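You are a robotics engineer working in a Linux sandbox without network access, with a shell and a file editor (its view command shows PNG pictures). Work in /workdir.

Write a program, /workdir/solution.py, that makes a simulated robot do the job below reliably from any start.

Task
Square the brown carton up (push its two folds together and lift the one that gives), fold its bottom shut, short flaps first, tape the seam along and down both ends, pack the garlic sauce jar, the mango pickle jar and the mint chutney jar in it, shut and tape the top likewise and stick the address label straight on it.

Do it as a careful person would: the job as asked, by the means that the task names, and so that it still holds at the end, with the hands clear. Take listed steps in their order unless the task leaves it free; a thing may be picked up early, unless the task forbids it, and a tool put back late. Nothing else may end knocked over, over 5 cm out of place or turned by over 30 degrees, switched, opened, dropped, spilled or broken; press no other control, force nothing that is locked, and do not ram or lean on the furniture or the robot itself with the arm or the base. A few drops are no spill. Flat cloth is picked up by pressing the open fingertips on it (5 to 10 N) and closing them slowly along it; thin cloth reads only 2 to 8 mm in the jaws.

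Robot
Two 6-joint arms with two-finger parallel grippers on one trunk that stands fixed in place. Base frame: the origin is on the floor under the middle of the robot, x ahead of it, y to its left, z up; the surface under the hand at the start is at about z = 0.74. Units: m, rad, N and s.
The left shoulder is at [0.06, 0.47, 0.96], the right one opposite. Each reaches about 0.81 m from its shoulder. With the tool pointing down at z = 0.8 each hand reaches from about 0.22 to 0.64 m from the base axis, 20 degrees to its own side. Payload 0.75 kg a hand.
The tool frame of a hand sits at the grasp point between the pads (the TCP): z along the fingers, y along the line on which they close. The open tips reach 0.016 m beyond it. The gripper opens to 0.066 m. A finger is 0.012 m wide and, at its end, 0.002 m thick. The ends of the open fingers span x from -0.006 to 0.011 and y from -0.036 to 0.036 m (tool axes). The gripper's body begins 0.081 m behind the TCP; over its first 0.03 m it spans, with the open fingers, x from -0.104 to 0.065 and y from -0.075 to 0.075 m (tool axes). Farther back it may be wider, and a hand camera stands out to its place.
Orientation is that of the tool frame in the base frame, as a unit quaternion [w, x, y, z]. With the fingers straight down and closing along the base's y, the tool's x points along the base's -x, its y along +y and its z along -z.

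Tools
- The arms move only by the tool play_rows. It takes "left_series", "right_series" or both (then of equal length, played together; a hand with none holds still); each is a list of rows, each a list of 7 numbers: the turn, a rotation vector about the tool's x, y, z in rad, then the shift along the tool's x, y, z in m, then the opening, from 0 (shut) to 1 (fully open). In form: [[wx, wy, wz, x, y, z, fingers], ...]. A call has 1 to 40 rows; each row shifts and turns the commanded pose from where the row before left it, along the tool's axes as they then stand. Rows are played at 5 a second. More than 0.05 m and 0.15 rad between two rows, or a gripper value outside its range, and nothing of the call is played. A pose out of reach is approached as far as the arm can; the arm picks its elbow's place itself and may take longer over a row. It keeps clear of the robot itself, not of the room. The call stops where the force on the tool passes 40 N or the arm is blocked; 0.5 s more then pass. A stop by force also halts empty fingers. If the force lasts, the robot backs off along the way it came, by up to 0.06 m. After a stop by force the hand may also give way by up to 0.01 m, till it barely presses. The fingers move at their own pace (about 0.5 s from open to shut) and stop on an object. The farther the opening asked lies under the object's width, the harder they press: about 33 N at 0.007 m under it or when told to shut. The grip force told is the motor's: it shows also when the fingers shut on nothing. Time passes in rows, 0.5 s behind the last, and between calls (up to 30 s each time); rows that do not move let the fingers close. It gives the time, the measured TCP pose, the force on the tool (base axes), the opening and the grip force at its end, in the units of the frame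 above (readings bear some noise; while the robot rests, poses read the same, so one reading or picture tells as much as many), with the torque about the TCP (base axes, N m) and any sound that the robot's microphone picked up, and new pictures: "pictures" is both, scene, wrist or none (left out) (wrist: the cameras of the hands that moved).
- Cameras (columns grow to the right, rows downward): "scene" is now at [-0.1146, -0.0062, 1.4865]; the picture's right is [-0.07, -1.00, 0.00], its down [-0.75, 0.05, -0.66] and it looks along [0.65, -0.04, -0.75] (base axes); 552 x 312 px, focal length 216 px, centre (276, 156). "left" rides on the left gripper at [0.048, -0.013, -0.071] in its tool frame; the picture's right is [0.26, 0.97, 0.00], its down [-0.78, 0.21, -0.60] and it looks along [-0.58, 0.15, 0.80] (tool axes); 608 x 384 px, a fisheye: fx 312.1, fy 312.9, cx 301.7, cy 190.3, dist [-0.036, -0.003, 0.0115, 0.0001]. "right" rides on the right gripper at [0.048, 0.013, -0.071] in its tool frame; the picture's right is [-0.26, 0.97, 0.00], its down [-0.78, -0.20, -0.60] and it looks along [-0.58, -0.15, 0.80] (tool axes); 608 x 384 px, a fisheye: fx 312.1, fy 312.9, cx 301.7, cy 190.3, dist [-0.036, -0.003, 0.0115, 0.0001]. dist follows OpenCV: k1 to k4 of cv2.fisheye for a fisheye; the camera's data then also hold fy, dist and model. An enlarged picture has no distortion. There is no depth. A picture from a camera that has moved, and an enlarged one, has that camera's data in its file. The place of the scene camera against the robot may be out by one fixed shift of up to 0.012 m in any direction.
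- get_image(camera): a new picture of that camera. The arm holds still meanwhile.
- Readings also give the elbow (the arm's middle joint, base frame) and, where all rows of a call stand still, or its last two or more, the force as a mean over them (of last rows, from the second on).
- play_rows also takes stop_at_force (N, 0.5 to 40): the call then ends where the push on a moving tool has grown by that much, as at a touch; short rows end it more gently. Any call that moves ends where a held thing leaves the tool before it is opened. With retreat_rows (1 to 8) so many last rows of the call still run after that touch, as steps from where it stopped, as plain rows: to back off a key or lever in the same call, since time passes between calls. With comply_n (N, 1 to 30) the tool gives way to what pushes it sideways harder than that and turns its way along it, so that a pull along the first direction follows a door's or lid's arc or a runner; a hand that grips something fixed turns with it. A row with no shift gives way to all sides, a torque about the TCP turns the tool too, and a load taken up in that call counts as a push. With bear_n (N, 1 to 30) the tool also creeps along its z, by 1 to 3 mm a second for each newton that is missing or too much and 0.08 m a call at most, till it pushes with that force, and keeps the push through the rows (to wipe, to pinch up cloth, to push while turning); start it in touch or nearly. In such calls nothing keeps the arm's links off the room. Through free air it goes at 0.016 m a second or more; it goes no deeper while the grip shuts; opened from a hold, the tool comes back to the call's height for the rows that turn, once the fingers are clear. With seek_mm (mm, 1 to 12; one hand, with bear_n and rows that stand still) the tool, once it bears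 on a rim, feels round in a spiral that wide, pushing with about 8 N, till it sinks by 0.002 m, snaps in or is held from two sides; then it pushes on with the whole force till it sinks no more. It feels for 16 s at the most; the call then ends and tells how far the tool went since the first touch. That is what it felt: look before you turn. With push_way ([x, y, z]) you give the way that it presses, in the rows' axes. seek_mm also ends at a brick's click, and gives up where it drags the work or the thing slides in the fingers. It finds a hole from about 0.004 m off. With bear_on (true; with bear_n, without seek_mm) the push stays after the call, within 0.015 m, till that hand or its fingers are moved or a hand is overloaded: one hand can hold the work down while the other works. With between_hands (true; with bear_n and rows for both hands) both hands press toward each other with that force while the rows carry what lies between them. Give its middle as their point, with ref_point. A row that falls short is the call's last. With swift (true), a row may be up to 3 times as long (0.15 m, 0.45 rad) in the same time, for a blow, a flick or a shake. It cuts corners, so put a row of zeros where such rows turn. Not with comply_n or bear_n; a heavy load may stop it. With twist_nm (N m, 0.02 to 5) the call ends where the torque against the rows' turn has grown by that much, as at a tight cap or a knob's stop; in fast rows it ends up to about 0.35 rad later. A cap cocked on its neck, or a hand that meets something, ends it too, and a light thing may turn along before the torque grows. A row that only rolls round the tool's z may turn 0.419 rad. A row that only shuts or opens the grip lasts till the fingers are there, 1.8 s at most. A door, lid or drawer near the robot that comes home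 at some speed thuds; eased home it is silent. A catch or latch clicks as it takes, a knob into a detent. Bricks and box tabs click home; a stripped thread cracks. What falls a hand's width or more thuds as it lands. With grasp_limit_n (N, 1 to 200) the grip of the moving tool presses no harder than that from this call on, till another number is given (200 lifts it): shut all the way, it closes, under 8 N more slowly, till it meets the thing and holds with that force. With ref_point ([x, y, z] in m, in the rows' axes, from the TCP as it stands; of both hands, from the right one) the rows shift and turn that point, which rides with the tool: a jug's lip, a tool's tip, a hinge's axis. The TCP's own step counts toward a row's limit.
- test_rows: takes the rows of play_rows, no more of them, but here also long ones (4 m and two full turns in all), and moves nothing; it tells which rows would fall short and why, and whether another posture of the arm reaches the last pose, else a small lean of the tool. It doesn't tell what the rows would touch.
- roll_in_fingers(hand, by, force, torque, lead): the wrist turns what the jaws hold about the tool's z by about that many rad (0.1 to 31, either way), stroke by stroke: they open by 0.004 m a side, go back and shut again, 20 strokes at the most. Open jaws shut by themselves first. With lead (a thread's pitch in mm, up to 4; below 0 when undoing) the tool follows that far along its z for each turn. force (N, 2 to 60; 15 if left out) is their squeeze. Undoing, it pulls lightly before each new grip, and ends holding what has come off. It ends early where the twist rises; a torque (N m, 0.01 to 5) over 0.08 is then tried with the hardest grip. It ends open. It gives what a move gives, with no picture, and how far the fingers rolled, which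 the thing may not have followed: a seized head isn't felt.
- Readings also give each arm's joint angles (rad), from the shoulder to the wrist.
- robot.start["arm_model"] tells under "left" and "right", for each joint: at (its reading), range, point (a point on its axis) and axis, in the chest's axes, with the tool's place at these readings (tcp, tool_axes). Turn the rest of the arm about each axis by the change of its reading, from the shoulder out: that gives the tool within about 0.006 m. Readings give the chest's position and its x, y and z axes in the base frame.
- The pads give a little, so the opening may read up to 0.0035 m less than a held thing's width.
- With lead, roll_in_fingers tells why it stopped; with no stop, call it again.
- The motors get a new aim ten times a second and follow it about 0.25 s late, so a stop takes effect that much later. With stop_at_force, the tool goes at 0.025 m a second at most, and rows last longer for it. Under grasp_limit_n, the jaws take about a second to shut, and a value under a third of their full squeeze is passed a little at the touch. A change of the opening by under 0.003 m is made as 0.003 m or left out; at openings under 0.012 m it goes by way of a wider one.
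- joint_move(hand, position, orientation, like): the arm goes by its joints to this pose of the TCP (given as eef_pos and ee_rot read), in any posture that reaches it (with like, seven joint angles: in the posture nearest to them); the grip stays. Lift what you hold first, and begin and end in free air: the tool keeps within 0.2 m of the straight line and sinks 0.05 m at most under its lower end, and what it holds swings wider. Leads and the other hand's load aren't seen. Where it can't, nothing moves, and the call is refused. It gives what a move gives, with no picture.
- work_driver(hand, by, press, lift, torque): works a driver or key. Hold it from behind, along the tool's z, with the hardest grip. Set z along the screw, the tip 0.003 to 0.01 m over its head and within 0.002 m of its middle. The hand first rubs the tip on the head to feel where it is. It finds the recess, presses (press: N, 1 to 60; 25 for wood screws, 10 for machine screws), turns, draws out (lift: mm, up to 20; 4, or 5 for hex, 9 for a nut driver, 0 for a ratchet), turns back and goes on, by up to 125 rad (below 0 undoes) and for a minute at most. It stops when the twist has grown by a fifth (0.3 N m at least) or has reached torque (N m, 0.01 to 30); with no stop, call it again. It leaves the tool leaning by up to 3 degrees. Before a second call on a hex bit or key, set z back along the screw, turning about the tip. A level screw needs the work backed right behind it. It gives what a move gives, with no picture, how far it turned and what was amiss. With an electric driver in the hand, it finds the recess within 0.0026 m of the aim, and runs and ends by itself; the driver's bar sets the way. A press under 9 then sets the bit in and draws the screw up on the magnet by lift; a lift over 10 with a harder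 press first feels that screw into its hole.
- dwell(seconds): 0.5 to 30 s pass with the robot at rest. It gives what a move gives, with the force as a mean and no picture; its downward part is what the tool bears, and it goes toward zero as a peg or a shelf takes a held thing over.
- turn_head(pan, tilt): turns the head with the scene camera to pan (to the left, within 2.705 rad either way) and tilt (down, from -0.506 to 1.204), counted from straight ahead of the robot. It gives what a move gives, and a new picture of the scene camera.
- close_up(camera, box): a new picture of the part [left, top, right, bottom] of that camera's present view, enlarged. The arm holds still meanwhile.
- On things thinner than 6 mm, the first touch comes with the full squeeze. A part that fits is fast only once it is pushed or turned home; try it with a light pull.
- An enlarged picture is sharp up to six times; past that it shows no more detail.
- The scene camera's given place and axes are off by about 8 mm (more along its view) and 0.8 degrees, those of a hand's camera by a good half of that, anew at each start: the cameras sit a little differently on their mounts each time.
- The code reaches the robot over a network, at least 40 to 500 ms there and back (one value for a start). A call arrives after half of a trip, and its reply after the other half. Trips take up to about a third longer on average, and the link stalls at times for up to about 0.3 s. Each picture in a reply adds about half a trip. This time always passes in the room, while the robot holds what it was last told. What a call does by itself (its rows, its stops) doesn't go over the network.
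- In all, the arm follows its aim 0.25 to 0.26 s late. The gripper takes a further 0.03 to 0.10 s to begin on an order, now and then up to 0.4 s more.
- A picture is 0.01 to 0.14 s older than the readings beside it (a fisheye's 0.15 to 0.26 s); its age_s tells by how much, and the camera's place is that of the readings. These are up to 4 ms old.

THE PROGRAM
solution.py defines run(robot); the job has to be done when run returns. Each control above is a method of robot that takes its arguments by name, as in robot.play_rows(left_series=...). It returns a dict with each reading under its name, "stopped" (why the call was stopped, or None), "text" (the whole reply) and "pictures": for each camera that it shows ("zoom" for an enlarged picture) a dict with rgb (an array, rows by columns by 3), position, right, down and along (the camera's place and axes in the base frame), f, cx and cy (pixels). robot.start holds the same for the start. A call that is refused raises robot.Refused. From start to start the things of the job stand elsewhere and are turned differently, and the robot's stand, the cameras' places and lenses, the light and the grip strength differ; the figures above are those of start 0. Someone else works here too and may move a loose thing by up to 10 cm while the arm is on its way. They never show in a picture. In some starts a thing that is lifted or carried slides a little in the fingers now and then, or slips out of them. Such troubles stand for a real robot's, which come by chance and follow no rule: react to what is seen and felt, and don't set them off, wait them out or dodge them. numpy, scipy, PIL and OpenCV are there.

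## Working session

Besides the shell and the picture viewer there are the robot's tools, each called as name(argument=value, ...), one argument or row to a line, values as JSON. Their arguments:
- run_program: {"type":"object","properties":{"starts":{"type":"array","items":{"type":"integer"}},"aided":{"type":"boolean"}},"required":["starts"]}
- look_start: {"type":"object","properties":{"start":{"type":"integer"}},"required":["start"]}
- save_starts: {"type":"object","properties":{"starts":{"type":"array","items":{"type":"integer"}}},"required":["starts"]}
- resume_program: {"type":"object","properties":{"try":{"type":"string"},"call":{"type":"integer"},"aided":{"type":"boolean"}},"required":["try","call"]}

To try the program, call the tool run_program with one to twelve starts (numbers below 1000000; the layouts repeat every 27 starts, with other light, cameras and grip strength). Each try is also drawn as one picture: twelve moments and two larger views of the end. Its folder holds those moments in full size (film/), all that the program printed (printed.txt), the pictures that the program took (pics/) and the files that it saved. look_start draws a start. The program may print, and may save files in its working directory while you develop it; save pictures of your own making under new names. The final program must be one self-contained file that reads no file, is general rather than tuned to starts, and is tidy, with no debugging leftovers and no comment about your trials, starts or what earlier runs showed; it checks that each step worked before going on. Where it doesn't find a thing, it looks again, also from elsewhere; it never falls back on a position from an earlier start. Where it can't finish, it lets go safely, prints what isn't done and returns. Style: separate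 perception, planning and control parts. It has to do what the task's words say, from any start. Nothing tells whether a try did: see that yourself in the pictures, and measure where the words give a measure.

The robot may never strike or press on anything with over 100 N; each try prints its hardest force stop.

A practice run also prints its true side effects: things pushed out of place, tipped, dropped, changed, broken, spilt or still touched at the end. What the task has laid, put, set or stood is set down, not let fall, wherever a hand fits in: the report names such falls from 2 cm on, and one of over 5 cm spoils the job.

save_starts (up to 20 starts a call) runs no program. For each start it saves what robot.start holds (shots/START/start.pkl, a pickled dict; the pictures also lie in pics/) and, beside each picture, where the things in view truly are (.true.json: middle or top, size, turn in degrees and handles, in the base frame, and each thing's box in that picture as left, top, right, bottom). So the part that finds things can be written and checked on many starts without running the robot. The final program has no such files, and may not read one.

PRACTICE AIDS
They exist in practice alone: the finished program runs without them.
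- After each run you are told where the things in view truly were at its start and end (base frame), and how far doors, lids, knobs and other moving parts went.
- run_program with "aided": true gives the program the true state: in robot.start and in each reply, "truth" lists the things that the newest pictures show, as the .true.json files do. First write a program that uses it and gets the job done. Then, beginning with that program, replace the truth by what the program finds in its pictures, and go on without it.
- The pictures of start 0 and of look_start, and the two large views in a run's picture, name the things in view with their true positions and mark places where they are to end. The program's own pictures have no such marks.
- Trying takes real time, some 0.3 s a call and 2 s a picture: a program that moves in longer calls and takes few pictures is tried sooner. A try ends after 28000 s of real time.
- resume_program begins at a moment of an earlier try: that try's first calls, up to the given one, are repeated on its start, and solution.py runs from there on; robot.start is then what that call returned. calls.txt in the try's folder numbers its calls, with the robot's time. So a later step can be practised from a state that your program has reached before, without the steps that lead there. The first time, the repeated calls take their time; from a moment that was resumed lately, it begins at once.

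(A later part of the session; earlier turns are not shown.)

```bash
cd /workdir && cat src/c_space.py && sed -n 1,260p src/d_plan.py
```

```text
from a_geometry import *

# ======================================================================
# Planning: free space
# ======================================================================

TABLE = 0.74
HOME = {"left": pose([0.25, 0.42, 1.08], axes(lean(X, 10), x=-X)), "right": pose([0.25, -0.42, 1.08], axes(lean(X, 10), x=-X))}


class Block:
    """A box that the arms keep clear of."""

    def __init__(self, T, size):
        self.T, self.half = T, np.asarray(size, float) / 2

    def distance(self, points):
        d = np.abs((points - self.T[:3, 3]) @ self.T[:3, :3]) - self.half
        return np.linalg.norm(np.maximum(d, 0), axis=1) + np.minimum(d.max(axis=1), 0)


class Post(Block):
    """An upright cylinder that the arms keep clear of."""

    def __init__(self, foot, radius, height):
        super().__init__(pose(foot + Z * height / 2, np.eye(3)), [2 * radius, 2 * radius, height])

    def distance(self, points):
        p = points - self.T[:3, 3]
        d = np.column_stack([np.hypot(p[:, 0], p[:, 1]), np.abs(p[:, 2])]) - self.half[1:]
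        return np.linalg.norm(np.maximum(d, 0), axis=1) + np.minimum(d.max(axis=1), 0)


def standing(middle, yaw, size):
    """A block that stands on the table."""
    return Block(pose([middle[0], middle[1], TABLE + size[2] / 2], rot(Z, yaw)), size)


PLATFORM = Block(pose([-0.125, 0, 0.7], np.eye(3)), [0.6, 1.24, 0.28])
TABLE_TOP = Block(pose([0.7, 0, TABLE - 0.1], np.eye(3)), [1.1, 3.0, 0.2])

FINGER_BALLS = np.array([[0.0, 0.001, 0.010, 0.006], [0.0, 0.005, -0.006, 0.011], [0.0, 0.017, -0.064, 0.016]]
                        + [[s * x, y, z, 0.012] for s in (-1, 1) for x, y, z in ((0.009, 0.012, -0.027), (0.016, 0.017, -0.05))])
HAND_BALLS = np.array([[0, y, -0.088, 0.02] for y in (-0.04, -0.013, 0.013, 0.04)]
                      + [[x, y, -0.087, 0.013] for x in (-0.009, 0.009) for y in (-0.064, 0.064)]
                      + [[0.052, y, -0.081, 0.013] for y in (-0.013, 0.013)]
                      + [[x, y, z, 0.015] for x, z in ((-0.094, -0.11), (-0.075, -0.121)) for y in (-0.009, 0.009)]
                      + [[-0.045, 0, -0.128, 0.016], [-0.005, 0, -0.118, 0.028], [0, 0, -0.16, 0.032], [0, 0, -0.2, 0.04]])
FINGERS = 2 * len(FINGER_BALLS)


def hand_balls(T, opening, load=None):
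    """Balls (x, y, z, radius) that fill a hand at this pose, the fingers first, and what it holds."""
    finger = FINGER_BALLS + [0, opening * JAW / 2, 0, 0]
    balls = np.vstack([finger, finger * [1, -1, 1, 1], HAND_BALLS] + ([] if load is None else [load]))
    return np.column_stack([apply(T, balls[:, :3]), balls[:, 3]])


def arm_balls(hand, q, opening, load=None):
    elbow, wrist, T = links(hand, q)
    t = np.linspace(0, 1, 7)[:, None]
    line = np.vstack([wrist + t[1:] * (elbow - wrist), elbow + t[1:5] * (SHOULDER[hand] - elbow)])
    return np.vstack([hand_balls(T, opening, load), np.column_stack([line, np.full(len(line), 0.038)])])


def room_gap(balls, blocks):
    return min((float((b.distance(balls[:, :3]) - balls[:, 3]).min()) for b in blocks), default=1.0)


def ball_gap(a, b):
    return float((np.linalg.norm(a[:, None, :3] - b[:, :3], axis=2) - a[:, 3:] - b[:, 3]).min())


def own_gap(hand, balls):
    """How far a hand and its load are from the platform and from the foot and upper part of their own arm."""
    foot = np.array([[*(SHOULDER[hand] - k * Z), r] for k, r in ((0, 0.06), (0.07, 0.08))])
    return min(room_gap(balls, [PLATFORM]), ball_gap(balls[:-10], np.vstack([foot, balls[-3:]])))


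def ease(hand, q):
    """How far a posture is from the arm's limits, in rad: joint ends, full stretch and a straight wrist."""
    return min((q - JOINT_LOW).min(), (JOINT_HIGH - q).min(), (q[2] - 0.42) * 0.7, abs(q[4]) * 0.7)


def joint_paths(hand, poses):
    """The unbroken joint paths through a list of poses, one for each way of the wrist."""
    found = []
    for q in postures(hand, poses[0]):
        path = [q]
        for T in poses[1:]:
            q = inverse(hand, T, path[-1])
            if q is None or np.abs(q - path[-1]).max() > 1.2:
                break
            path.append(q)
        if len(path) == len(poses) and all(within_limits(q) for q in path):
            found.append(path)
    return found


def between(a, b, step=0.08):
    n = int(np.abs((b - a) * [1.5, 1.5, 1, 0.6, 0.6, 0.4]).max() / step) + 2
    return [a + (b - a) * t for t in np.linspace(0, 1, n)]


def find_route(start, goal, gap, wanted=0.03):
    """Joint angles to pass on the way to a goal so that gap(q) stays near what is wanted or what the ends allow."""
    ends = [(q, min(gap(q), wanted)) for q in (start, goal)]

    def free(a, b):
        for q in between(a, b):
            needed = min(wanted, *(g + 0.03 * np.abs(q - e).max() for e, g in ends)) - 0.004
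            if gap(q) < needed:
                return False
        return True

    if free(start, goal):
        return [goal]
    rng = np.random.default_rng(0)
    trees = [[[start]], [[goal]]]
    for turn in range(600):
        grown, other = trees[turn % 2], trees[1 - turn % 2]
        mix = rng.uniform()
        q = start * mix + goal * (1 - mix) + [0, -0.3, -0.1, 0, 0, 0] + rng.normal(size=6) * (0.2 + turn / 600)
        q = np.clip(q, JOINT_LOW + 0.1, JOINT_HIGH - 0.1)
        branch = min(grown, key=lambda b: np.abs(b[-1] - q).sum() + 0.5 * len(b))
        if gap(q) < wanted or not free(branch[-1], q):
            continue
        grown.append(branch + [q])
        for rest in sorted(other, key=lambda b: np.abs(b[-1] - q).sum() + 0.5 * len(b))[:2]:
            if free(q, rest[-1]):
                route = grown[-1] + rest[::-1]
                return (route if turn % 2 == 0 else route[::-1])[1:]
    raise Trouble("there is no free way for the arm")
from c_space import *

# ======================================================================
# Planning: the carton and the tape gun
# ======================================================================

HINGE_LONG, HINGE_SHORT, CARD = 0.21, 0.14, 0.0037
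HALF = np.array([HINGE_LONG / 2 + CARD, HINGE_SHORT / 2 + CARD, 0.0505])
FLAP, SLOT = 0.0705, 0.003
FAR, RIGHT, NEAR, LEFT = range(4)
OUTWARD = (Y, X, -Y, -X)
OPEN, AJAR, SHUT = (0, 0, 0, 0), (45, 88, 45, 88), (90, 90, 90, 90)


class Carton:
    """The carton's pose, the angle between its walls and the fold angles of its flaps, by side.

    Its frame lies in the middle of its walls, x along it to the right. The upper flaps are those at +z."""

    def __init__(self, K, lower=OPEN, upper=OPEN, square=90.0):
        self.K, self.lower, self.upper, self.square = K, lower, upper, square

    def but(self, **changes):
        return Carton(**{**vars(self), **changes})

    def panels(self):
        """Poses and half sizes of the four walls, the lower flaps and the upper flaps."""
        e = HINGE_SHORT / 2 * heading(-self.square)
        corners = [-e - X * HINGE_LONG / 2, -e + X * HINGE_LONG / 2, e + X * HINGE_LONG / 2, e - X * HINGE_LONG / 2]
        poses, halves = np.tile(np.eye(4), (12, 1, 1)), np.zeros((12, 3))
        for i in range(4):
            a, b = corners[i], corners[(i + 1) % 4]
            length = np.linalg.norm(b - a)
            along = (b - a) / length
            out = np.array([-along[1], along[0], 0])
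            middle, height = (a + b) / 2 + out * CARD / 2, HALF[2] - CARD * (i % 2)
            poses[i, :3], halves[i] = np.column_stack([along, out, Z, middle]), [length / 2, CARD / 2, height]
            for k, end, angles in ((4, -1, self.lower), (8, 1, self.upper)):
                t = np.radians(angles[i])
                up, face = end * Z * np.cos(t) - out * np.sin(t), out * np.cos(t) + end * Z * np.sin(t)
                poses[k + i, :3] = np.column_stack([along * end, face, up, middle + end * height * Z + up * FLAP / 2])
                halves[k + i] = [length / 2 - SLOT, CARD / 2, FLAP / 2]
        return self.K @ poses, halves

    def ends(self):
        """How far the flaps stand out below and above the walls."""
        return [FLAP * np.cos(np.radians(min(angles))) + CARD / 2 * (min(angles) > 10) for angles in (self.lower, self.upper)]

    def block(self):
        """One block round all of it."""
        below, above = self.ends()
        return Block(self.K @ pose([0, 0, (above - below) / 2], np.eye(3)), 2 * HALF + [0, 0, above + below])

    def blocks(self):
        """A block for the walls and the lower flaps, and one for each upper flap that stands up."""
        poses, halves = self.panels()
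        return [self.but(upper=SHUT).block()] + [Block(T, 2 * h) for T, h, a in zip(poses[8:], halves[8:], self.upper) if a < 80]

    def resting_height(self):
        """How high its middle is when it rests on the table with its present axes."""
        (below, above), up = self.ends(), self.K[2, :3]
        return TABLE + np.abs(up[:2]) @ HALF[:2] + max(up[2] * (HALF[2] + below), -up[2] * (HALF[2] + above))

    def placed(self, middle, yaw, roll=0.0):
        """The carton at rest at this place, rolled about its length from standing."""
        carton = self.but(K=pose([middle[0], middle[1], 0], rot(Z, yaw) @ rot(X, roll)))
        carton.K[2, 3] = carton.resting_height()
        return carton

    def turned_over(self):
        """The same carton, told from its other end."""
        lower, upper = ([a[NEAR], a[RIGHT], a[FAR], a[LEFT]] for a in (self.upper, self.lower))
        return Carton(self.K @ pose([0, 0, 0], rot(X, 180)), lower, upper, 180 - self.square)

    def yaw(self):
        return yaw_of(self.K[:3, 0])

    def path_to(self, goal, roll=0.0, height=0.13):
        """The carton's states as it is slid to a goal or, with a roll about its length, lifted, rolled and set down."""
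        start, yaw = self.K, (goal.yaw() - self.yaw() + 180) % 360 - 180
        path = []
        for t in np.linspace(0, 1, int(max(abs(roll) / 15, abs(yaw) / 12, 1)) + 2):
            state = self.but(K=pose(start[:3, 3] * (1 - t) + goal.K[:3, 3] * t, rot(Z, yaw * t) @ start[:3, :3] @ rot(X, roll * t)))
            if roll:
                state.K[2, 3] = max(state.resting_height() + 0.02, TABLE + height)
            path.append(state)
        return [self] + path + [goal] if roll else path


# The gun's frame lies in its middle: x from the handle to the nose, z from its side plate to its roll.
ROLLER, GUN_WEIGHT = np.array([0.1415, -0.0505, 0.0]), 4.5
GUN_BALLS = np.array([[0.035 + 0.03 * np.cos(t), 0.008 + 0.03 * np.sin(t), 0, 0.031] for t in np.radians(np.arange(0, 360, 60))]
                     + [[0.1415, -0.0505, z, 0.014] for z in (-0.016, 0.016)] + [[0.105, -0.035, z, 0.02] for z in (-0.012, 0.012)]
                     + [[x, -0.017, 0, 0.018] for x in (-0.05, -0.08, -0.11, -0.14)])


GUN_GRIP = pose([-0.04, -0.017, -0.007], axes(lean(X, 35), y=-Y))


JAR_RADIUS, JAR_HEIGHT = 0.024, 0.066
JAR_BALLS = np.array([[0, 0, z, JAR_RADIUS] for z in (0.018, 0.046)])


def jar_grip(slant):
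    """The tool's pose over a jar's foot when it holds the lid."""
    return put([0, 0, 0.008], (JAR_HEIGHT - 0.014) * Z, axes(lean(-X, slant), x=X))


def jar_post(foot):
    return Post(foot, JAR_RADIUS, JAR_HEIGHT)


def held_balls(grip, balls):
    return np.column_stack([apply(np.linalg.inv(grip), balls[:, :3]), balls[:, 3]])


# ======================================================================
# Planning: the hands' ways
# ======================================================================

class Way:
    """A joint path for one hand and how good it is: 1 with room and ease to spare, under 0 if it cannot be taken."""

    def __init__(self, hand, poses, path, opening, load, merit, note):
        self.hand, self.poses, self.path, self.merit, self.note = hand, poses, path, merit, note
        self.grips = list(np.broadcast_to(opening, len(poses)))
        self.balls = [arm_balls(hand, q, g, load) for q, g in zip(path, self.grips)]


def find_ways(hand, choices, opening, blocks, work=None, load=None, tight=None):
    """Ways for (poses, cost, note) choices, the best first.

    For each pose, work holds blocks that only fingers and load may touch, and tight holds blocks that the fingers pass closely."""
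    ways = []
    for poses, cost, note in choices:
        for path in joint_paths(hand, poses):
            merit = min(min(ease(hand, q) for q in path) / 0.25, 1.0)
            if merit < 0:
                continue
            way = Way(hand, poses, path, opening, load, merit, note)
            gaps = [room_gap(np.vstack(way.balls), blocks)] + [own_gap(hand, b) for b in way.balls]
            for i, balls in enumerate(way.balls):
                gaps.append(0.01 + room_gap(balls[FINGERS:FINGERS + len(HAND_BALLS)], [TABLE_TOP] + (work[i] if work else [])))
                gaps.append(3 * room_gap(balls[:FINGERS], tight[i] if tight else []))
            way.merit = min(merit, min(gaps) / 0.03)
            if way.merit > 0:
                way.merit -= cost
                ways.append(way)
    return best_first(ways)


def best_first(ways):
    return sorted(ways, key=lambda w: -w.merit)


def best_pair(choices, most=12):
    """Of pairs of lists of left and right ways, the best two ways that keep the arms apart when they are taken in step."""
    best = None
    for a, b in itertools.chain(*(itertools.product(lefts[:most], rights[:most]) for lefts, rights in choices)):
        merit = min(a.merit, b.merit) + 0.2 * max(a.merit, b.merit)
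        if best is None or merit > best[0]:
            gap = min(ball_gap(p, q) for p, q in zip(a.balls, b.balls))
            merit += min(gap / 0.03 - 1, 0)
            if gap > 0 and (best is None or merit > best[0]):
                best = (merit, a, b)
    if best is None:
        raise Trouble("the hands find no way round the carton")
    return best[1:]


def way_beside(ways, balls):
    """The best of these ways that keeps clear of the other arm's balls."""
    for way in ways:
        way.merit += min(ball_gap(np.vstack(way.balls), balls) / 0.03 - 1, 0)
    ways = [way for way in best_first(ways) if ball_gap(np.vstack(way.balls), balls) > 0.005]
    if not ways:
        raise Trouble("the hands are in each other's way")
    return ways[0]


def on_end_wall(carton, side, spot, R, gap):
    normal = side * carton.K[:3, 0]
    return put([0, 0, TIP], apply(carton.K, [side * HALF[0], *spot]) + normal * (gap + 0.006 * abs(R[:, 0] @ normal)), R)


def squeeze_steps(path):
    """The carton's state and the fingertips' distance from it as the hands come, carry it and leave."""
    return list(zip([path[0]] * 2 + path + [path[-1]] * 2, [0.03, 0.01] + [0.0] * len(path) + [0.01, 0.03]))


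def plan_roll(path, blocks):
    """Ways for rolling the carton between its end walls: open fingertips, square to one wall, turn it, and shut ones are its pivot."""
    steps, spot = squeeze_steps(path), (-0.028, 0.006)
    work = [c.blocks() for c, _ in steps]
    turners, pivots = [], []
    for hand, side in zip(HANDS, (-1, 1)):
        turning, resting = [], []
        for turn, tilt in itertools.product(range(0, 360, 45), (-8, 0, 8)):
            R = axes(-side * X, x=Z) @ rot(Z, turn) @ rot(Y, tilt)
            turning.append(([on_end_wall(c, side, spot, c.K[:3, :3] @ R, gap) for c, gap in steps], 0.02 * abs(tilt), (turn, tilt)))
        for tilt, turn, flip in itertools.product((45, 60), (-60, -30, 0, 30, 60), (1, -1)):
            R = axes(rot(X, turn) @ lean(-side * X, 90 - tilt), x=flip * X)
            resting.append(([on_end_wall(c, side, spot, rot(Z, c.yaw()) @ R, gap) for c, gap in steps], 0.002 * (abs(turn) + tilt - 45), (tilt, turn, flip)))
        turners.append(find_ways(hand, turning, 0.8, blocks, work))
        pivots.append(find_ways(hand, resting, 0.0, blocks, work))
    return best_pair([(turners[0], pivots[1]), (pivots[0], turners[1])])


def plan_pinch(path, flaps, asides, blocks):
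    """Ways for moving the carton by one of these flaps, told by their panels, pinched so far from its middle."""
    states, ways = [path[0]] + path + [path[-1]], []
    panels = [c.panels() for c in states]
    for hand, flap in itertools.product(HANDS, flaps):
        choices = []
        for slant, flip, aside in itertools.product(range(-60, 61, 15), (1, -1), asides):
            R = axes(rot(Y, slant) @ -Z, y=flip * Y)
            G = put([0, 0, TIP], [-aside * np.sign(R[0, 2] + 1e-6), 0, FLAP / 2 - 0.026], R)
            back = shifted(G, 0.045 * Z + 0.02 * (Z - R[:, 2]) * (aside > 0))
            holds = [back] + [G] * len(path) + [back]
            choices.append(([poses[flap] @ T for (poses, _), T in zip(panels, holds)], 0.003 * abs(slant) + aside, (flap, slant, flip, aside)))
        others = [[Block(T, 2 * h) for i, (T, h) in enumerate(zip(*p)) if i != flap] for p in panels]
        ways += find_ways(hand, choices, 0.45, blocks, [c.blocks() for c in states], tight=others)
    return best_first(ways)


def plan_jar(hand, foot, slant, blocks, beside):
    """Ways down to a jar that stands, or is to stand, on this spot, beside other jars."""
    choices = []
    for turn in range(0, 360, 15):
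        T = pose(foot, rot(Z, turn)) @ jar_grip(slant)
        choices.append(([shifted(T, 0.09 * Z), T], 0.001 * abs(rot_log(T[:3, :3].T @ axes(-Z, x=SHOULDER[hand] - foot))[2]), turn))
    return find_ways(hand, choices, 1.0, blocks, [beside] * 2, tight=[beside] * 2)


def plan_packing(carton, blocks):
    """For each of three spots in the carton, the right hand's way down to it. Near the ends, the jar is tipped to make room for the hand."""
    poses, halves = carton.panels()
    walls = [Block(poses[i], 2 * halves[i]) for i in (0, 1, 2, 3, 8, 9, 10, 11)]
    ways, packed = [], []
    for x, y, side in ((0.0, 0.034, -1), (0.05, 0.033, 1), (-0.05, 0.033, 1)):
        foot, choices = np.array([x, side * y, CARD * (1.5 if x else 0.5) - HALF[2]]), []
        for turn, slant, tip in itertools.product((20, 25, 30) if x else (-20, -10, 0, 10, 20), (16, 20, 24), (6, 10) if x else (0,)):
            J = carton.K @ pose(foot, rot(Y, -tip * np.sign(x)) @ rot(Z, -side * (90 + turn * (np.sign(x) or 1))))
            T = J @ jar_grip(slant)
            room = min(room_gap(hand_balls(shifted(T, h * Z), 0.9), walls) for h in (0, 0.02, 0.04, 0.06))
            choices.append(([shifted(T, h * Z) for h in (0.19, 0.1, 0.0)], 0.01 * tip - 100 * room, (slant, apply(carton.K, foot), round(room, 4), turn, tip)))
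        ways += find_ways("right", choices, 0.9, blocks, [packed] * 3, tight=[packed] * 3)[:1]
        packed = packed + [jar_post(apply(carton.K, foot))]
    if len(ways) < 3:
        raise Trouble("the hand cannot reach into the carton")
    return ways


def plan_relay(slants, blocks, edge):
    """A free spot where the left hand can stand a jar and the right hand can take it at each of these slants."""
    spots = [np.array([x, y, TABLE]) for x in np.arange(edge + 0.045, 0.5, 0.02) for y in np.arange(-0.1, 0.11, 0.02)]
    spots = [p for p in spots if room_gap(np.array([[*p, JAR_RADIUS]]), blocks) > 0.03]
    best = (0.0, None)
    for p in sorted(spots, key=lambda p: max(np.linalg.norm(p - s) for s in SHOULDER.values()))[:25]:
        merit = min(max([w.merit for w in plan_jar(hand, p, slant, blocks, [])], default=0.0)
```

```bash
cd /workdir && sed -n 260,481p src/d_plan.py
```

```text
        merit = min(max([w.merit for w in plan_jar(hand, p, slant, blocks, [])], default=0.0)
                    for hand, slant in [("left", 20)] + [("right", s) for s in set(slants)])
        best = max(best, (merit, p), key=lambda b: b[0])
        if merit > 0.7:
            break
    if best[1] is None:
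        raise Trouble("there is no spot where a jar can change hands")
    return best[1]


class Lid:
    """Hand poses for work on the upper end of the standing carton. Its frame lies in the middle of the rim."""

    # The tape's track: the roller's place along and over the lid, the handle's rise, and the push along and upward.
    STROKE = ([(0.155, 0.03, 115, 0, 0), (0.135, -0.048, 122, 0, 0)]
              + [(0.1207, z, 122 - 50 * (z + 0.048), -5, 0) for z in (-0.048, -0.028, -0.008)]
              + [(0.13, 0.005, 112, 0, 0), (0.122, 0.03, 100, 0, 0), (0.099, 0.028, 85, 0, 0)]
              + [(x, 0.014, 64 + 210 * x, 0, -7.5 - 10 * x) for x in np.linspace(0.099, -0.099, 11)]
              + [(-0.108, 0.014, 42, 0, -5), (-0.118, 0.018, 36, 0, 0), (-0.132, 0.01, 28, 0, 0), (-0.132, -0.006, 28, 0, 0),
                 (-0.1207, -0.006, 28, 5, 0), (-0.128, -0.008, 28, 0, 0), (-0.128, -0.024, 28, 0, 0),
                 (-0.1207, -0.026, 28, 5, 0), (-0.1207, -0.046, 28, 5, 0), (-0.135, -0.044, 34, 0, 0), (-0.17, 0.05, 50, 0, 0)])
    FIRST, TACKED, CROSSED, OVER = 2, 12, 19, 23

    def __init__(self, carton, half_turn=False):
        self.carton = carton.but(K=carton.K @ pose([0, 0, 0], rot(Z, 180 * half_turn)))
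        self.T = self.carton.K @ pose(HALF[2] * Z, np.eye(3))

    def blocks(self, angles):
        return self.carton.but(upper=angles).blocks()

    @staticmethod
    def on_flap(side, angle, radius):
        """A point on the outer face of a flap that is folded by this angle, and the face's normal."""
        out, t = OUTWARD[side], np.radians(angle)
        hinge = out * (HALF[1 - side % 2] - CARD / 2) - Z * CARD * (side % 2)
        normal = out * np.cos(t) + Z * np.sin(t)
        return hinge + radius * (Z * np.cos(t) - out * np.sin(t)) + normal * CARD / 2, normal

    def touch(self, point, normal, R, finger=0.0):
        return self.T @ put([0, finger, TIP], point + normal * 0.006 * abs(R[:, 0] @ normal), R)

    def fold(self, side, angles, flip, radius=0.052):
        """Fingertips that lead a flap through these angles, always nearly square to it, from a pose clear of it."""
        out, poses = OUTWARD[side], []
        for angle, gap in [(angles[0], 0.04)] + [(a, 0.0) for a in angles]:
            point, normal = self.on_flap(side, angle, radius)
            poses.append(self.touch(point + gap * normal, normal, axes(lean(-out, np.interp(angle, [0, 60, 90], [78, 30, 15])), x=flip * out)))
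        return poses

    def hook(self, flip, rise):
        """Poses, openings and flap angles as one finger holds the right flap down and the other starts the far flap over it."""
        keys = [((0.064, 0.028, 0.1), (0.09, 0.122), 14, 0), ((0.064, 0.028, 0.03), (0.09, 0.052), 14, 0),
                ((0.064, 0.028, -0.008), (0.09, 0.014), 14, 0), ((0.064, 0.026, -0.009), (0.072, 0.031), 14, 0),
                ((0.064, 0.016, -0.011), (0.053, 0.03), 8, 25), ((0.064, 0.006, -0.013), (0.031, 0.027), 0, 48),
                ((0.064, 0.014, -0.003), (0.06, 0.036), 0, 20), ((0.066, 0.012, 0.02), (0.068, 0.05), 0, 20), ((0.075, 0.008, 0.11), (0.064, 0.14), 0, 20)]
        poses, grips = [], []
        for inner, outer, yaw, _ in keys:
            z = lean(-heading(yaw), 90 - rise)
            span = np.r_[0, np.subtract(outer, inner[1:])]
            span[0] = -(span @ z) / z[0]
            gap = min(np.linalg.norm(span), JAW)
            poses.append(self.T @ put([0, -flip * gap / 2, TIP], inner, axes(z, y=flip * span)))
            grips.append(gap / JAW)
        return poses, grips, [key[3] for key in keys]

    def shut(self, flip, rise, yaw):
        """Poses and flap angles as the shut fingers, coming from the right, lead the far flap down and leave it."""
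        R = axes(lean(-heading(yaw), 90 - rise), y=flip * rot(Z, yaw) @ Y)
        poses, angles = [], (25, 25, 40, 55, 70, 85, 100, 55)
        for angle, gap in zip(angles, (0.04, 0.012, 0, 0, 0, 0, 0, 0.05)):
            point, normal = self.on_flap(FAR, angle, 0.054)
            poses.append(self.touch(point + gap * normal + X * 0.012 * (angle / 90) ** 2, normal, R))
        return poses, angles

    def holds(self, spots, turns, above):
        """Choices of open fingertips over and on the lid, leaning this many degrees round from its length."""
        choices = []
        for (x, y), turn, slant, flip in itertools.product(spots, turns, (25, 40, 50, 60), (1, -1)):
            R = axes(lean(heading(turn), slant), y=flip * heading(turn + 90))
            choices.append(([self.touch(np.array([x, y, CARD / 2 + h]), Z, R) for h in (above, 0.0)], 0.005 * slant, (x, y, turn, slant, flip)))
        return choices

    def stroke(self, grip):
        """Poses of the hand that leads the gun up the right wall, over the lid and down the left wall, and the roller's pushes."""
        poses, pushes = [], []
        for x, z, rise, along, up in self.STROKE:
            gun = put(ROLLER, [x, 0, z], rot(Y, rise) @ np.column_stack([X, Z, -Y]))
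            poses.append(self.T @ gun @ grip)
            pushes.append(self.T[:3, :3] @ [along, 0, up])
        return poses, pushes


def plan_gun(gun, grip, blocks):
    """The right hand's way down to the gun's handle; a little askew where the wrist would be at its end."""
    choices = []
    for askew in (0, -4, 4, -8, 8, -12, 12):
        T = gun @ grip
        T = turned(T, rot(Z, askew), T[:3, 3])
        above = turned(T, rot(gun[:3, 1], -18), T[:3, 3])
        choices.append(([shifted(above, 0.11 * Z), shifted(T, 0.03 * Z), T], 0.03 * abs(askew), askew))
    ways = find_ways("right", choices, 0.75, blocks)
    if not ways:
        raise Trouble("the tape gun's place is out of reach")
    return ways[0]


def plan_shorts(carton, blocks):
    """Ways for folding both short flaps down and leaving them."""
    lid, angles = Lid(carton), (0, 15, 30, 45, 60, 75, 90, 102, 75, 55)
    work = [lid.blocks((0, a, 0, a)) for a in (0, *angles, 55)]
    ways = []
    for hand, side in zip(HANDS, (LEFT, RIGHT)):
        strokes = [lid.fold(side, angles, flip) for flip in (1, -1)]
        ways.append(find_ways(hand, [(poses + [shifted(poses[-1], 0.08 * Z)], 0, None) for poses in strokes], 0.8, blocks, work))
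    return best_pair([ways])


def plan_hooks(carton, blocks):
    """Ways for starting both long flaps over the short ones."""
    ways = []
    for hand in HANDS:
        lid, found = Lid(carton, hand == "left"), []
        for flip, rise in itertools.product((1, -1), (33, 38, 43)):
            poses, grips, angles = lid.hook(flip, rise)
            work = [lid.blocks((a, 60 if i < 2 else 90, a, 90)) for i, a in enumerate(angles)]
            found += find_ways(hand, [(poses, 0.01 * rise, (flip, rise))], grips, blocks, work)
        ways.append(best_first(found))
    return best_pair([ways])


def plan_longs(carton, blocks):
    """Ways for folding both long flaps down and leaving them."""
    ways = []
    for hand in HANDS:
        lid, found = Lid(carton, hand == "left"), []
        for note in itertools.product((1, -1), (35, 45), (0, 15, 30)):
            poses, angles = lid.shut(*note)
            found += find_ways(hand, [(poses, 0.005 * abs(note[2] - 20), note)], 0.0, blocks, [lid.blocks((a, 90, a, 90)) for a in angles])
        ways.append(best_first(found))
    return best_pair([ways])


def plan_taping(carton, grip, blocks):
    """The gun hand's way, and the other hand's ways for holding the flaps shut at first and the carton still at last."""
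    lid = Lid(carton)
    flat = lid.blocks(SHUT)
    strokes = find_ways("right", [(lid.stroke(grip)[0], 0, None)], 0.33, blocks, [flat] * len(lid.STROKE), held_balls(grip, GUN_BALLS))
    if not strokes:
        raise Trouble("the gun cannot be led over the carton")
    stroke = strokes[0]
    first = [(p, cost + 0.01 * abs(note[2]), note) for p, cost, note in lid.holds([(-0.035, 0), (-0.06, 0)], (-15, 0, 15), 0.09)]
    last = lid.holds([(x, y) for x in (-0.04, 0.0, 0.03) for y in (0.02, 0.05)], (-110, -90, -70, -50), 0.04)
    return (stroke, way_beside(find_ways("left", first, 1.0, blocks, [flat] * 2), np.vstack(stroke.balls[:lid.TACKED])),
            way_beside(find_ways("left", last, 1.0, blocks, [flat] * 2), np.vstack(stroke.balls[lid.CROSSED - 1:])))


# The label's frame lies in its middle: x from its free end to the feeder, z out of its printed side.
LABEL = np.array([0.1, 0.062])
LABEL_PINCH = np.array([0.016 - LABEL[0] / 2, 0, 0])


def on_label(label, pitch, flip, offset=(0, 0, 0)):
    """The tool's pose with the fingertips above and under the label's free end, pointing along it and down by this pitch."""
    return label @ put([0, 0, TIP], LABEL_PINCH + offset, axes(lean(X, 90 - pitch), y=flip * Z))


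def plan_peel(label, blocks):
    """The left hand's ways to the label's free end, and up and back with it."""
    choices = []
    for pitch, flip in itertools.product((20, 26, 32), (1, -1)):
        steps = [(pitch, -0.06, 0.04), (pitch, -0.03, 0.002), (pitch, 0, 0), (pitch + 5, 0.003, 0.02), (pitch + 10, 0.006, 0.05), (pitch + 10, 0.0, 0.11)]
        choices.append(([on_label(label, p, flip, (x, 0, z)) for p, x, z in steps], 0.02 * pitch, (pitch, flip)))
    return find_ways("left", choices, 0.45, blocks)


def plan_label(carton, flip, blocks):
    """The left hand's way for laying the label on the lid and letting go, and the right hand's for pressing it on."""
    lid, best = Lid(carton), []
    flat = lid.blocks(SHUT)
    steps = ((0.006, 0.09), (0.006, 0.05), (0.005, 0.035), (0.003, 0.022), (0.001, 0.011), (0.001, 0.014), (-0.03, 0.024), (-0.06, 0.07))
    for side in (0.033, -0.033):
        place = lid.T @ pose([0, side, CARD / 2], np.eye(3))
        lays = find_ways("left", [([on_label(place, 22, flip, (x, 0, z)) for x, z in steps], 0, place)], [0] * 5 + [0.2] * 3, blocks, [flat] * len(steps))
        choices = []
        for turn, slant, way in itertools.product((90, 120, 150, 180), (15, 30), (1, -1)):
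            R = axes(lean(heading(turn), slant), x=way * heading(turn))
            spots = [(0.03, 0.05), (0.03, 0.0), (0.03, 0.012), (0.0, 0.012), (0.0, 0.0)]
            spots += [(x, h) for x, h in ((0.0, 0.012), (-0.033, 0.015), (-0.033, 0.0), (-0.033, 0.05))]
            choices.append(([lid.touch(np.array([x, side, CARD / 2 + h]), Z, R) for x, h in spots], 0.01 * slant, (turn, slant, way)))
        presses = find_ways("right", choices, 0.45, blocks, [flat] * 9)
        for lay, press in itertools.product(lays[:2], presses[:12]):
            gap = ball_gap(np.vstack(lay.balls[4:]), np.vstack(press.balls[:5]))
            best.append((min(lay.merit, press.merit, gap / 0.02), lay, press))
    merit, lay, press = max(best, key=lambda b: b[0], default=(-1, None, None))
    if merit < -0.3:
        raise Trouble("the hands find no way to put the label on")
    return lay, press


def plan_views(hand, mount, target, blocks, other, count=8):
    """Postures, as unlike each other as can be, in which a hand's camera looks at a target; in an order that is quick to pass."""
    rng, found = np.random.default_rng(1), []
    for _ in range(5000):
        look = rot(Z, rng.uniform(0, 360)) @ lean(X, rng.uniform(0, 55))
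        along = unit(look + rng.normal(size=3) * 0.1)
        camera = pose(target - look * rng.uniform(0.24, 0.36), rot(along, rng.uniform(0, 360)) @ axes(along, x=X + 0.01 * Y))
        for q in postures(hand, camera @ np.linalg.inv(mount)):
            if ease(hand, q) > 0.15:
                balls = arm_balls(hand, q, 1.0)
                if min(room_gap(balls, blocks), own_gap(hand, balls), ball_gap(balls, other)) > 0.06:
                    found.append(q)
        if len(found) >= 150:
            break
    if len(found) < count:
        raise Trouble(f"the {hand} hand finds no room to look at the carton")
    found, picked = np.array(found), [0]
    while len(picked) < count:
        picked.append(np.linalg.norm((found[:, None] - found[picked]) * [3, 3, 2, 1, 1.5, 0.6], axis=2).min(axis=1).argmax())
    views, left = [postures(hand, HOME[hand])[0]], list(found[picked])
    while left:
        views.append(left.pop(int(np.argmin([np.abs(q - views[-1]).sum() for q in left]))))
    return views[1:]
```

```bash
cd /workdir && cat src/e_see.py
```

```text
from d_plan import *

# ======================================================================
# Perception: pictures
# ======================================================================

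# Tints: the logarithms of red over green and of green over blue, less those of the table.
GREEN_TABLE, WHITE, BROWN, ORANGE, RED = (0.0, 0.0), (0.15, -0.06), (0.34, 0.26), (0.52, 0.8), (1.14, 0.05)
LIDS = {"garlic sauce jar": (0.37, 0.96), "mango pickle jar": (1.39, 0.11), "mint chutney jar": (-0.51, 0.43)}


def camera_pose(picture):
    R = np.column_stack([picture["right"], picture["down"], picture["along"]])
    return pose(picture["position"], Rotation.from_matrix(R).as_matrix())


def log_colours(picture):
    return np.log(cv2.GaussianBlur(np.asarray(picture["rgb"], np.float32), (0, 0), 0.7) + 6)


def table_tint(pictures):
    """The table's colour for one camera: the greenest of what fills much of these pictures."""
    log = np.vstack([log_colours(picture)[::3, ::3].reshape(-1, 3) for picture in pictures])
    ratios = log[:, :2] - log[:, 1:]
    lit = ratios[(log[:, 1] > 4.2) & (ratios[:, 1] > -0.05)]
    tint = np.median(lit[lit[:, 0] <= np.percentile(lit[:, 0], 12)], axis=0)
    return np.median(lit[np.abs(lit - tint).sum(axis=1) < 0.08], axis=0)


class View:
    """A picture, the pose of the camera that took it, and the tints in it."""

    def __init__(self, picture, T, table):
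        self.rgb, self.T = np.asarray(picture["rgb"]), T
        self.f = np.array([picture["f"], picture.get("fy") or picture["f"]])
        self.centre = np.array([picture["cx"], picture["cy"]]) - 0.5
        self.dist = picture["dist"] if picture.get("model") == "fisheye" else None
        log = log_colours(picture)
        self.light = log[..., 1]
        self.tint = (log[..., :2] - log[..., 1:] - table).astype(np.float32)
        self.dark = (log.max(axis=2) < 4.0).astype(np.float32)
        self.brown = np.clip((self.tint.sum(axis=2) - 0.03) / 0.49, 0, 1)

    def like(self, tint, within):
        """1 where the picture has this tint, falling through a half at this distance from it."""
        return np.clip(1.5 - np.linalg.norm(self.tint - np.float32(tint), axis=2) / within, 0, 1)

    def red(self):
        return np.clip((self.tint[..., 0] - self.tint[..., 1] - 0.2) / 0.6, 0, 1)

    def white(self):
        """1 where the picture is as bright as the paper in it, and has no colour."""
        plain = self.like(WHITE, 0.25)
        level = np.percentile(self.light * (plain > 0.5), 99.5)
        return np.exp(np.minimum(self.light - level, 0)) * plain

    def _bend(self, t):
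        k, s = self.dist, t * t
        return 1 + s * (k[0] + s * (k[1] + s * (k[2] + s * k[3])))

    def project(self, points, T=None):
        T = self.T if T is None else T
        p = (np.asarray(points, float) - T[:3, 3]) @ T[:3, :3]
        if self.dist is None:
            return self.centre + self.f * p[..., :2] / np.maximum(p[..., 2:], 1e-3)
        r = np.linalg.norm(p[..., :2], axis=-1, keepdims=True) + 1e-12
        t = np.arctan2(r, p[..., 2:])
        return self.centre + self.f * p[..., :2] * t * self._bend(np.minimum(t, 1.5)) / r

    def rays(self, pixels):
        v = (np.asarray(pixels, float) - self.centre) / self.f
        z = np.ones_like(v[..., :1])
        if self.dist is not None:
            t = d = np.linalg.norm(v, axis=-1, keepdims=True) + 1e-12
            for _ in range(6):
                t = d / self._bend(t)
            v, z = v / d * np.sin(t), np.cos(t)
        return np.concatenate([v, z], -1) @ self.T[:3, :3].T

    def on_level(self, pixels, height):
        v = self.rays(pixels)
        return self.T[:3, 3] + v * (height - self.T[2, 3]) / np.minimum(v[..., 2:], -1e-3)

    def inside(self, pixels, margin=2):
        return ((pixels >= margin) & (pixels < np.array(self.rgb.shape[1::-1]) - 1 - margin)).all(axis=-1)

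    def sample(self, image, pixels):
        grid = pixels.reshape(-1, pixels.shape[-2], 2).astype(np.float32)
        values = cv2.remap(image.astype(np.float32), grid[..., 0], grid[..., 1], cv2.INTER_LINEAR, borderMode=cv2.BORDER_CONSTANT)
        return values.reshape(pixels.shape[:-1])

    def scale(self, point):
        """Pixels to the metre at a point."""
        return self.f[0] / np.linalg.norm(point - self.T[:3, 3])


# ======================================================================
# Perception: fitting shapes to pictures
# ======================================================================

CORNERS = np.array(list(itertools.product((-1, 1), repeat=3)), float)


def placed(poses, owner, points):
    return np.einsum("nij,nj->ni", poses[owner, :3, :3], points) + poses[owner, :3, 3]


def first_hit(origin, rays, poses, halves):
    """How far each ray goes till it meets a box; infinite if it meets none."""
    start = np.einsum("bji,bj->bi", poses[:, :3, :3], origin - poses[:, :3, 3])[:, None]
    way = rays @ poses[:, :3, :3] + 1e-12
    a, b = (-halves[:, None] - start) / way, (halves[:, None] - start) / way
    near, far = np.minimum(a, b).max(axis=2), np.maximum(a, b).min(axis=2)
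    return np.where((near <= far) & (near > 0), near, np.inf).min(axis=0)


class Boxes:
    """A shape made of boxes, each with a pose of its own, and points along their edges."""

    def __init__(self, halves, step=0.007):
        owner, points, ways = [], [], []
        for i, half in enumerate(halves):
            for axis, s, t in itertools.product(range(3), (-1, 1), (-1, 1)):
                n = int(2 * half[axis] / step) * int(half[axis] > 0.005)
                p = np.tile(half * np.roll([0, s, t], axis), (n, 1))
                p[:, axis] = half[axis] * (2 * (np.arange(n) + 0.5) / max(n, 1) - 1)
                owner += [i] * n
                points.append(p)
                ways.append(np.tile(np.eye(3)[axis], (n, 1)))
        self.halves, self.owner, self.points, self.ways = halves, np.array(owner), np.vstack(points), np.vstack(ways)

    def edges(self, view, poses, which=slice(None)):
        """The edge points in the room and in the picture, and the edges' normals there."""
        world = placed(poses, self.owner[which], self.points[which])
        pixels = view.project(world)
        tangent = view.project(placed(poses, self.owner[which], self.points[which] + 0.001 * self.ways[which])) - pixels
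        return world, pixels, tangent[:, ::-1] * [1, -1] / (np.linalg.norm(tangent, axis=1, keepdims=True) + 1e-9)

    def outline(self, view, poses):
        """The points on the outline, by box and in its axes, and the picture's outward normals there."""
        _, pixels, normal = self.edges(view, poses)

        def solid(k, which):
            return np.isfinite(first_hit(view.T[:3, 3], view.rays(pixels[which] + k * normal[which]), poses, self.halves))

        keep = np.flatnonzero(view.inside(pixels))
        behind = solid(-0.3, keep)
        on_outline = behind != solid(0.3, keep)
        keep, behind = keep[on_outline], behind[on_outline]
        normal[keep] *= np.where(behind, 1, -1)[:, None]
        keep = keep[solid(-4, keep) & ~solid(4, keep)]
        return self.owner[keep], self.points[keep], normal[keep]


class Hull:
    """A convex shape, given by its corners."""

    def __init__(self, corners):
        self.corners = np.asarray(corners, float)

    def outline(self, view, poses):
        eye = np.linalg.inv(poses[0]) @ view.T
        rays = self.corners - eye[:3, 3]
        rays /= np.linalg.norm(rays, axis=1, keepdims=True)
        flat = rays @ axes(rays.mean(axis=0), x=eye[:3, 0])
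        a = self.corners[cv2.convexHull(np.float32(1000 * flat[:, :2] / np.maximum(flat[:, 2:], 0.02)), returnPoints=False)[:, 0]]
        ways = np.roll(a, -1, axis=0) - a
        counts = (np.linalg.norm(ways, axis=1) / 0.003).astype(int) + 1
        side = np.repeat(np.arange(len(a)), counts)
        points = a[side] + ways[side] * np.concatenate([(np.arange(n) + 0.5) / n for n in counts])[:, None]
        pixels = view.project(apply(poses[0], points))
        tangent = view.project(apply(poses[0], points + 0.01 * ways[side])) - pixels
        keep = view.inside(pixels)
        normal = tangent[:, ::-1] * [1, -1] / (np.linalg.norm(tangent, axis=1, keepdims=True) + 1e-9)
        return np.zeros(keep.sum(), int), points[keep], normal[keep]


def brick(middle, size):
    return CORNERS * np.asarray(size) / 2 + middle


def drum(middle, radius, low, high):
    t = np.linspace(0, 2 * np.pi, 32, endpoint=False)
    return np.vstack([np.column_stack([middle[0] + radius * np.cos(t), middle[1] + radius * np.sin(t), np.full(32, z)]) for z in (low, high)])


class Sight:
    """A shape in a view, the mask that shows it there, and the places where its outline has been found."""

    def __init__(self, view, shape, mask, dark_hides=True):
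        self.view, self.shape, self.mask, self.dark_hides = view, shape, mask, dark_hides
        self.hidden = self.sought = 0

    def match(self, poses, reach):
        view = self.view
        owner, points, normal = self.shape.outline(view, poses)
        self.sought, self.hidden, self.found = len(owner), 0, (owner, points, normal, np.zeros(0))
        if not self.sought:
            return
        pixels, steps = view.project(placed(poses, owner, points)), np.arange(-reach - 4, reach + 5)
        line = pixels[:, None] + steps[:, None] * normal[:, None]
        mask, seen = view.sample(self.mask, line), view.inside(line)
        fall = mask[:, 2:-6] + mask[:, 3:-5] - mask[:, 5:-3] - mask[:, 6:-2]
        good = (mask[:, :-8] > 0.7) & (mask[:, 8:] < 0.5) & seen[:, :-8] & seen[:, 8:]
        if self.dark_hides:
            light = view.sample(view.light, line)
            good &= (light[:, 8:] > light[:, :-8] - 0.6) & (light[:, 8:] > 3.9)
        score = fall * good * (1 - 0.5 * np.abs(steps[4:-4]) / reach)
        best, row = np.clip(score.argmax(axis=1), 1, 2 * reach - 1), np.arange(self.sought)
        before, peak, after = (fall[row, best + k] for k in (-1, 0, 1))
        offset = best - reach + np.clip((after - before) / (2 * np.maximum(2 * peak - before - after, 1e-3)), -1, 1)
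        found = score[row, best] > 0.3
        self.found = owner[found], points[found], normal[found], ((pixels * normal).sum(axis=1) + offset)[found]

    def errors(self, poses, camera):
        owner, points, normal, goal = self.found
        return (self.view.project(placed(poses, owner, points), camera) * normal).sum(axis=1) - goal


def gauss_newton(misfit, x, rounds=3):
    """Lessen misfit(x), errors in standard deviations with outliers among them, and x itself. Also gives the normal matrix."""
    for _ in range(rounds):
        errors = misfit(x)
        slopes = np.column_stack([(misfit(x + d) - errors) / 1e-3 for d in np.eye(len(x)) * 1e-3])
        weighted = slopes.T / (1 + (errors / 2) ** 2)
        normal = weighted @ slopes + np.eye(len(x))
        x = x - np.linalg.solve(normal, weighted @ errors + x)
    return x, normal


class Fit:
    """Finds the numbers x, each about 0 +- 1, with which build(x), the shapes' poses and the camera's, match the sights best."""

    def __init__(self, sights, build, count, reaches):
        def misfit(x, spread=1.0):
            poses, camera = build(x)
            return np.concatenate([sight.errors(poses, camera) for sight in sights]) / spread

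        self.x = np.zeros(count)
        for reach in reaches:
            poses, sights[0].view.T = build(self.x)
            for sight in sights:
                sight.match(poses, int(reach))
            self.x, self.normal = gauss_newton(lambda x: misfit(x, max(reach / 4, 0.7)), self.x)
        self.poses, sights[0].view.T = build(self.x)
        self.errors = misfit(self.x)
        self.matched = int((np.abs(self.errors) < 2).sum())
        self.share = self.matched / max(sum(sight.sought for sight in sights), 1)


def nudged(T, x):
    """A pose shifted by the first three numbers and turned about its origin by the last three."""
    return pose(T[:3, 3] + x[:3], rot_exp(x[3:6]) @ T[:3, :3])


def slid(T, x):
    """A pose shifted on its level by the first two numbers and turned about the vertical by the third."""
    return nudged(T, np.array([x[0], x[1], 0, 0, 0, x[2]]))


def narrowing(view, point, distance):
    """How far to seek an outline, in pixels and round by round, that may be this far off."""
    return np.geomspace(max(view.scale(point) * distance, 4), 3.5, 5)


def fit_on_level(sights, T, off=0.012):
    """The pose of a thing that stands or lies within this distance of the pose T, and the fit."""
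    view = sights[0].view
    fit = Fit(sights, lambda x: (slid(T, x * [0.02, 0.02, 0.2])[None], view.T), 3, narrowing(view, T[:3, 3], off))
    return fit.poses[0], fit


def silhouette(view, pieces, T, shrink=1.0):
    """A mask of convex pieces, given by their corners in the frame T."""
    image = np.zeros((np.array(view.rgb.shape[:2]) / shrink).astype(int), np.uint8)
    for corners in pieces:
        pixels = (view.project(apply(T, corners)) + 0.5) / shrink - 0.5
        cv2.fillConvexPoly(image, cv2.convexHull(np.int32(np.round(np.clip(pixels, -3000, 3000) * 8))), 1, shift=3)
    return image


def search(view, mask, pieces, T, turns, within=1.0):
    """Where on its level, within a distance of T and turned from it by one of these angles, a thing fills the mask best. Also how well."""
    shrink = max(view.scale(T[:3, 3]) / 250, 1.0)
    small = cv2.resize(mask, tuple((np.array(mask.shape[::-1]) / shrink).astype(int)), interpolation=cv2.INTER_AREA)
    origin = view.project(T[:3, 3])
    grid = (np.dstack(np.meshgrid(np.arange(small.shape[1]), np.arange(small.shape[0]))) + 0.5) * shrink - 0.5
    places = view.on_level(grid, T[2, 3])
    far = np.linalg.norm(places - T[:3, 3], axis=2) > within
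    best = (-np.inf, T)
    for turn in turns:
        U = turned(T, rot(Z, turn), T[:3, 3])
        inner = silhouette(view, pieces, U, shrink)
        rim = cv2.dilate(inner, np.ones((7, 7), np.uint8)) - inner
        if not inner.any() or not rim.any():
            continue
        kernel = np.float32(inner / inner.sum() - 0.7 * rim / rim.sum())
        anchor = np.clip(np.round((origin + 0.5) / shrink - 0.5), 0, np.array(small.shape[::-1]) - 1).astype(int)
        score = np.where(far, -1, cv2.filter2D(small, -1, kernel, anchor=tuple(anchor.tolist()), borderType=cv2.BORDER_CONSTANT))
        at = np.unravel_index(score.argmax(), score.shape)
        if score[at] > best[0]:
            best = (float(score[at]), pose(places[at], U[:3, :3]))
    return best[1], best[0]


def lying_flat(middle, yaw, square=2.0):
    """The carton as it lies on its front wall, with this angle between its walls."""
    height = TABLE + CARD + HINGE_SHORT / 2 * np.sin(np.radians(square))
    return Carton(pose([middle[0], middle[1], height], rot(Z, yaw) @ rot(X, -90)), square=square)


def carton_pieces(carton):
    poses, halves = carton.but(K=np.eye(4)).panels()
    return [apply(T, CORNERS * half) for T, half in zip(poses, halves)]


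# ======================================================================
# Perception: calibration
# ======================================================================

POSE_SPREAD = np.array([0.02, 0.02, 0.02, 0.05, 0.05, 0.05])
ARM_SPREAD = np.array([0.017, 0.017, 0.017, 0.05, 0.05, 0.05, 0.004, 0.004, 0.004, 0.006, 0.006, 0.006])
SCENE_SPREAD = np.array([0.009, 0.009, 0.009, 0.011, 0.011, 0.011])


def locate_camera(view, carton, off):
    """The camera's pose from the carton's outline, and the matrix that weighs errors in it; None if the outline is not found."""
    (poses, halves), T = carton.panels(), view.T
    fit = Fit([Sight(view, Boxes(halves), view.brown)], lambda x: (poses, nudged(T, x * POSE_SPREAD)), 6, np.geomspace(off, 3.5, 7))
    if fit.share < 0.4 or fit.matched < 40:
        return None
    doubt = np.linalg.inv(fit.normal) * np.outer(POSE_SPREAD, POSE_SPREAD) + np.diag([2e-4] * 3 + [5e-4] * 3) ** 2
    return view.T, np.linalg.cholesky(np.linalg.inv(doubt)).T


class Calibration:
    """The joints' zero errors, the cameras' true places and the flat carton's, from views of that carton."""

    def __init__(self, mounts, scene, carton):
        self.given_mounts, self.given_scene, self.seen_carton = mounts, scene, carton
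        self.looks, self.x = [], np.zeros(33)

    def zero(self, hand, x=None):
        return self._arm(hand, self.x if x is None else x)[:6]

    def mount(self, hand, x=None):
        errors = self._arm(hand, self.x if x is None else x)
        return self.given_mounts[hand] @ pose(errors[6:9], rot_exp(errors[9:]))

    @staticmethod
    def _arm(hand, x):
        return x[9:].reshape(2, 12)[HANDS.index(hand)] * ARM_SPREAD

    def camera(self, name, joints=None, x=None):
        x = self.x if x is None else x
        if name == "scene":
            return nudged(self.given_scene, x[3:9] * SCENE_SPREAD)
        return forward(name, joints + self.zero(name, x)) @ self.mount(name, x)

    def carton(self, x=None):
        return self.seen_carton.but(K=slid(self.seen_carton.K, (self.x if x is None else x)[:3] * 0.03))

    def add(self, name, joints, view):
        """Learn from one more view. False if the carton is not found in it."""
        known = sum(look[0] == name for look in self.looks) >= 3
        carton, view.T = self.carton(), self.camera(name, joints)
        found = locate_camera(view, carton, 25 if known or name == "scene" else 50)
        if found:
            self.looks.append((name, joints, carton.K, *found))
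            self.x = least_squares(self.misfit, self.x, method="lm").x
        return bool(found)

    def misses(self, x):
        back = np.linalg.inv(self.carton(x).K)
        for name, joints, K, T, weight in self.looks:
            U = K @ back @ self.camera(name, joints, x)
            yield weight @ np.r_[U[:3, 3] - T[:3, 3], rot_log(U[:3, :3] @ T[:3, :3].T)]

    def misfit(self, x):
        return np.concatenate([e / (1 + e @ e / 400) ** 0.25 for e in self.misses(x)] + [x])

    def drop_strays(self):
        """Forget the views that do not agree with the rest."""
        misses = [np.linalg.norm(e) for e in self.misses(self.x)]
        self.looks = [look for look, miss in zip(self.looks, misses) if miss < max(12, 4 * np.median(misses))]
        self.x = least_squares(self.misfit, self.x, method="lm").x
```

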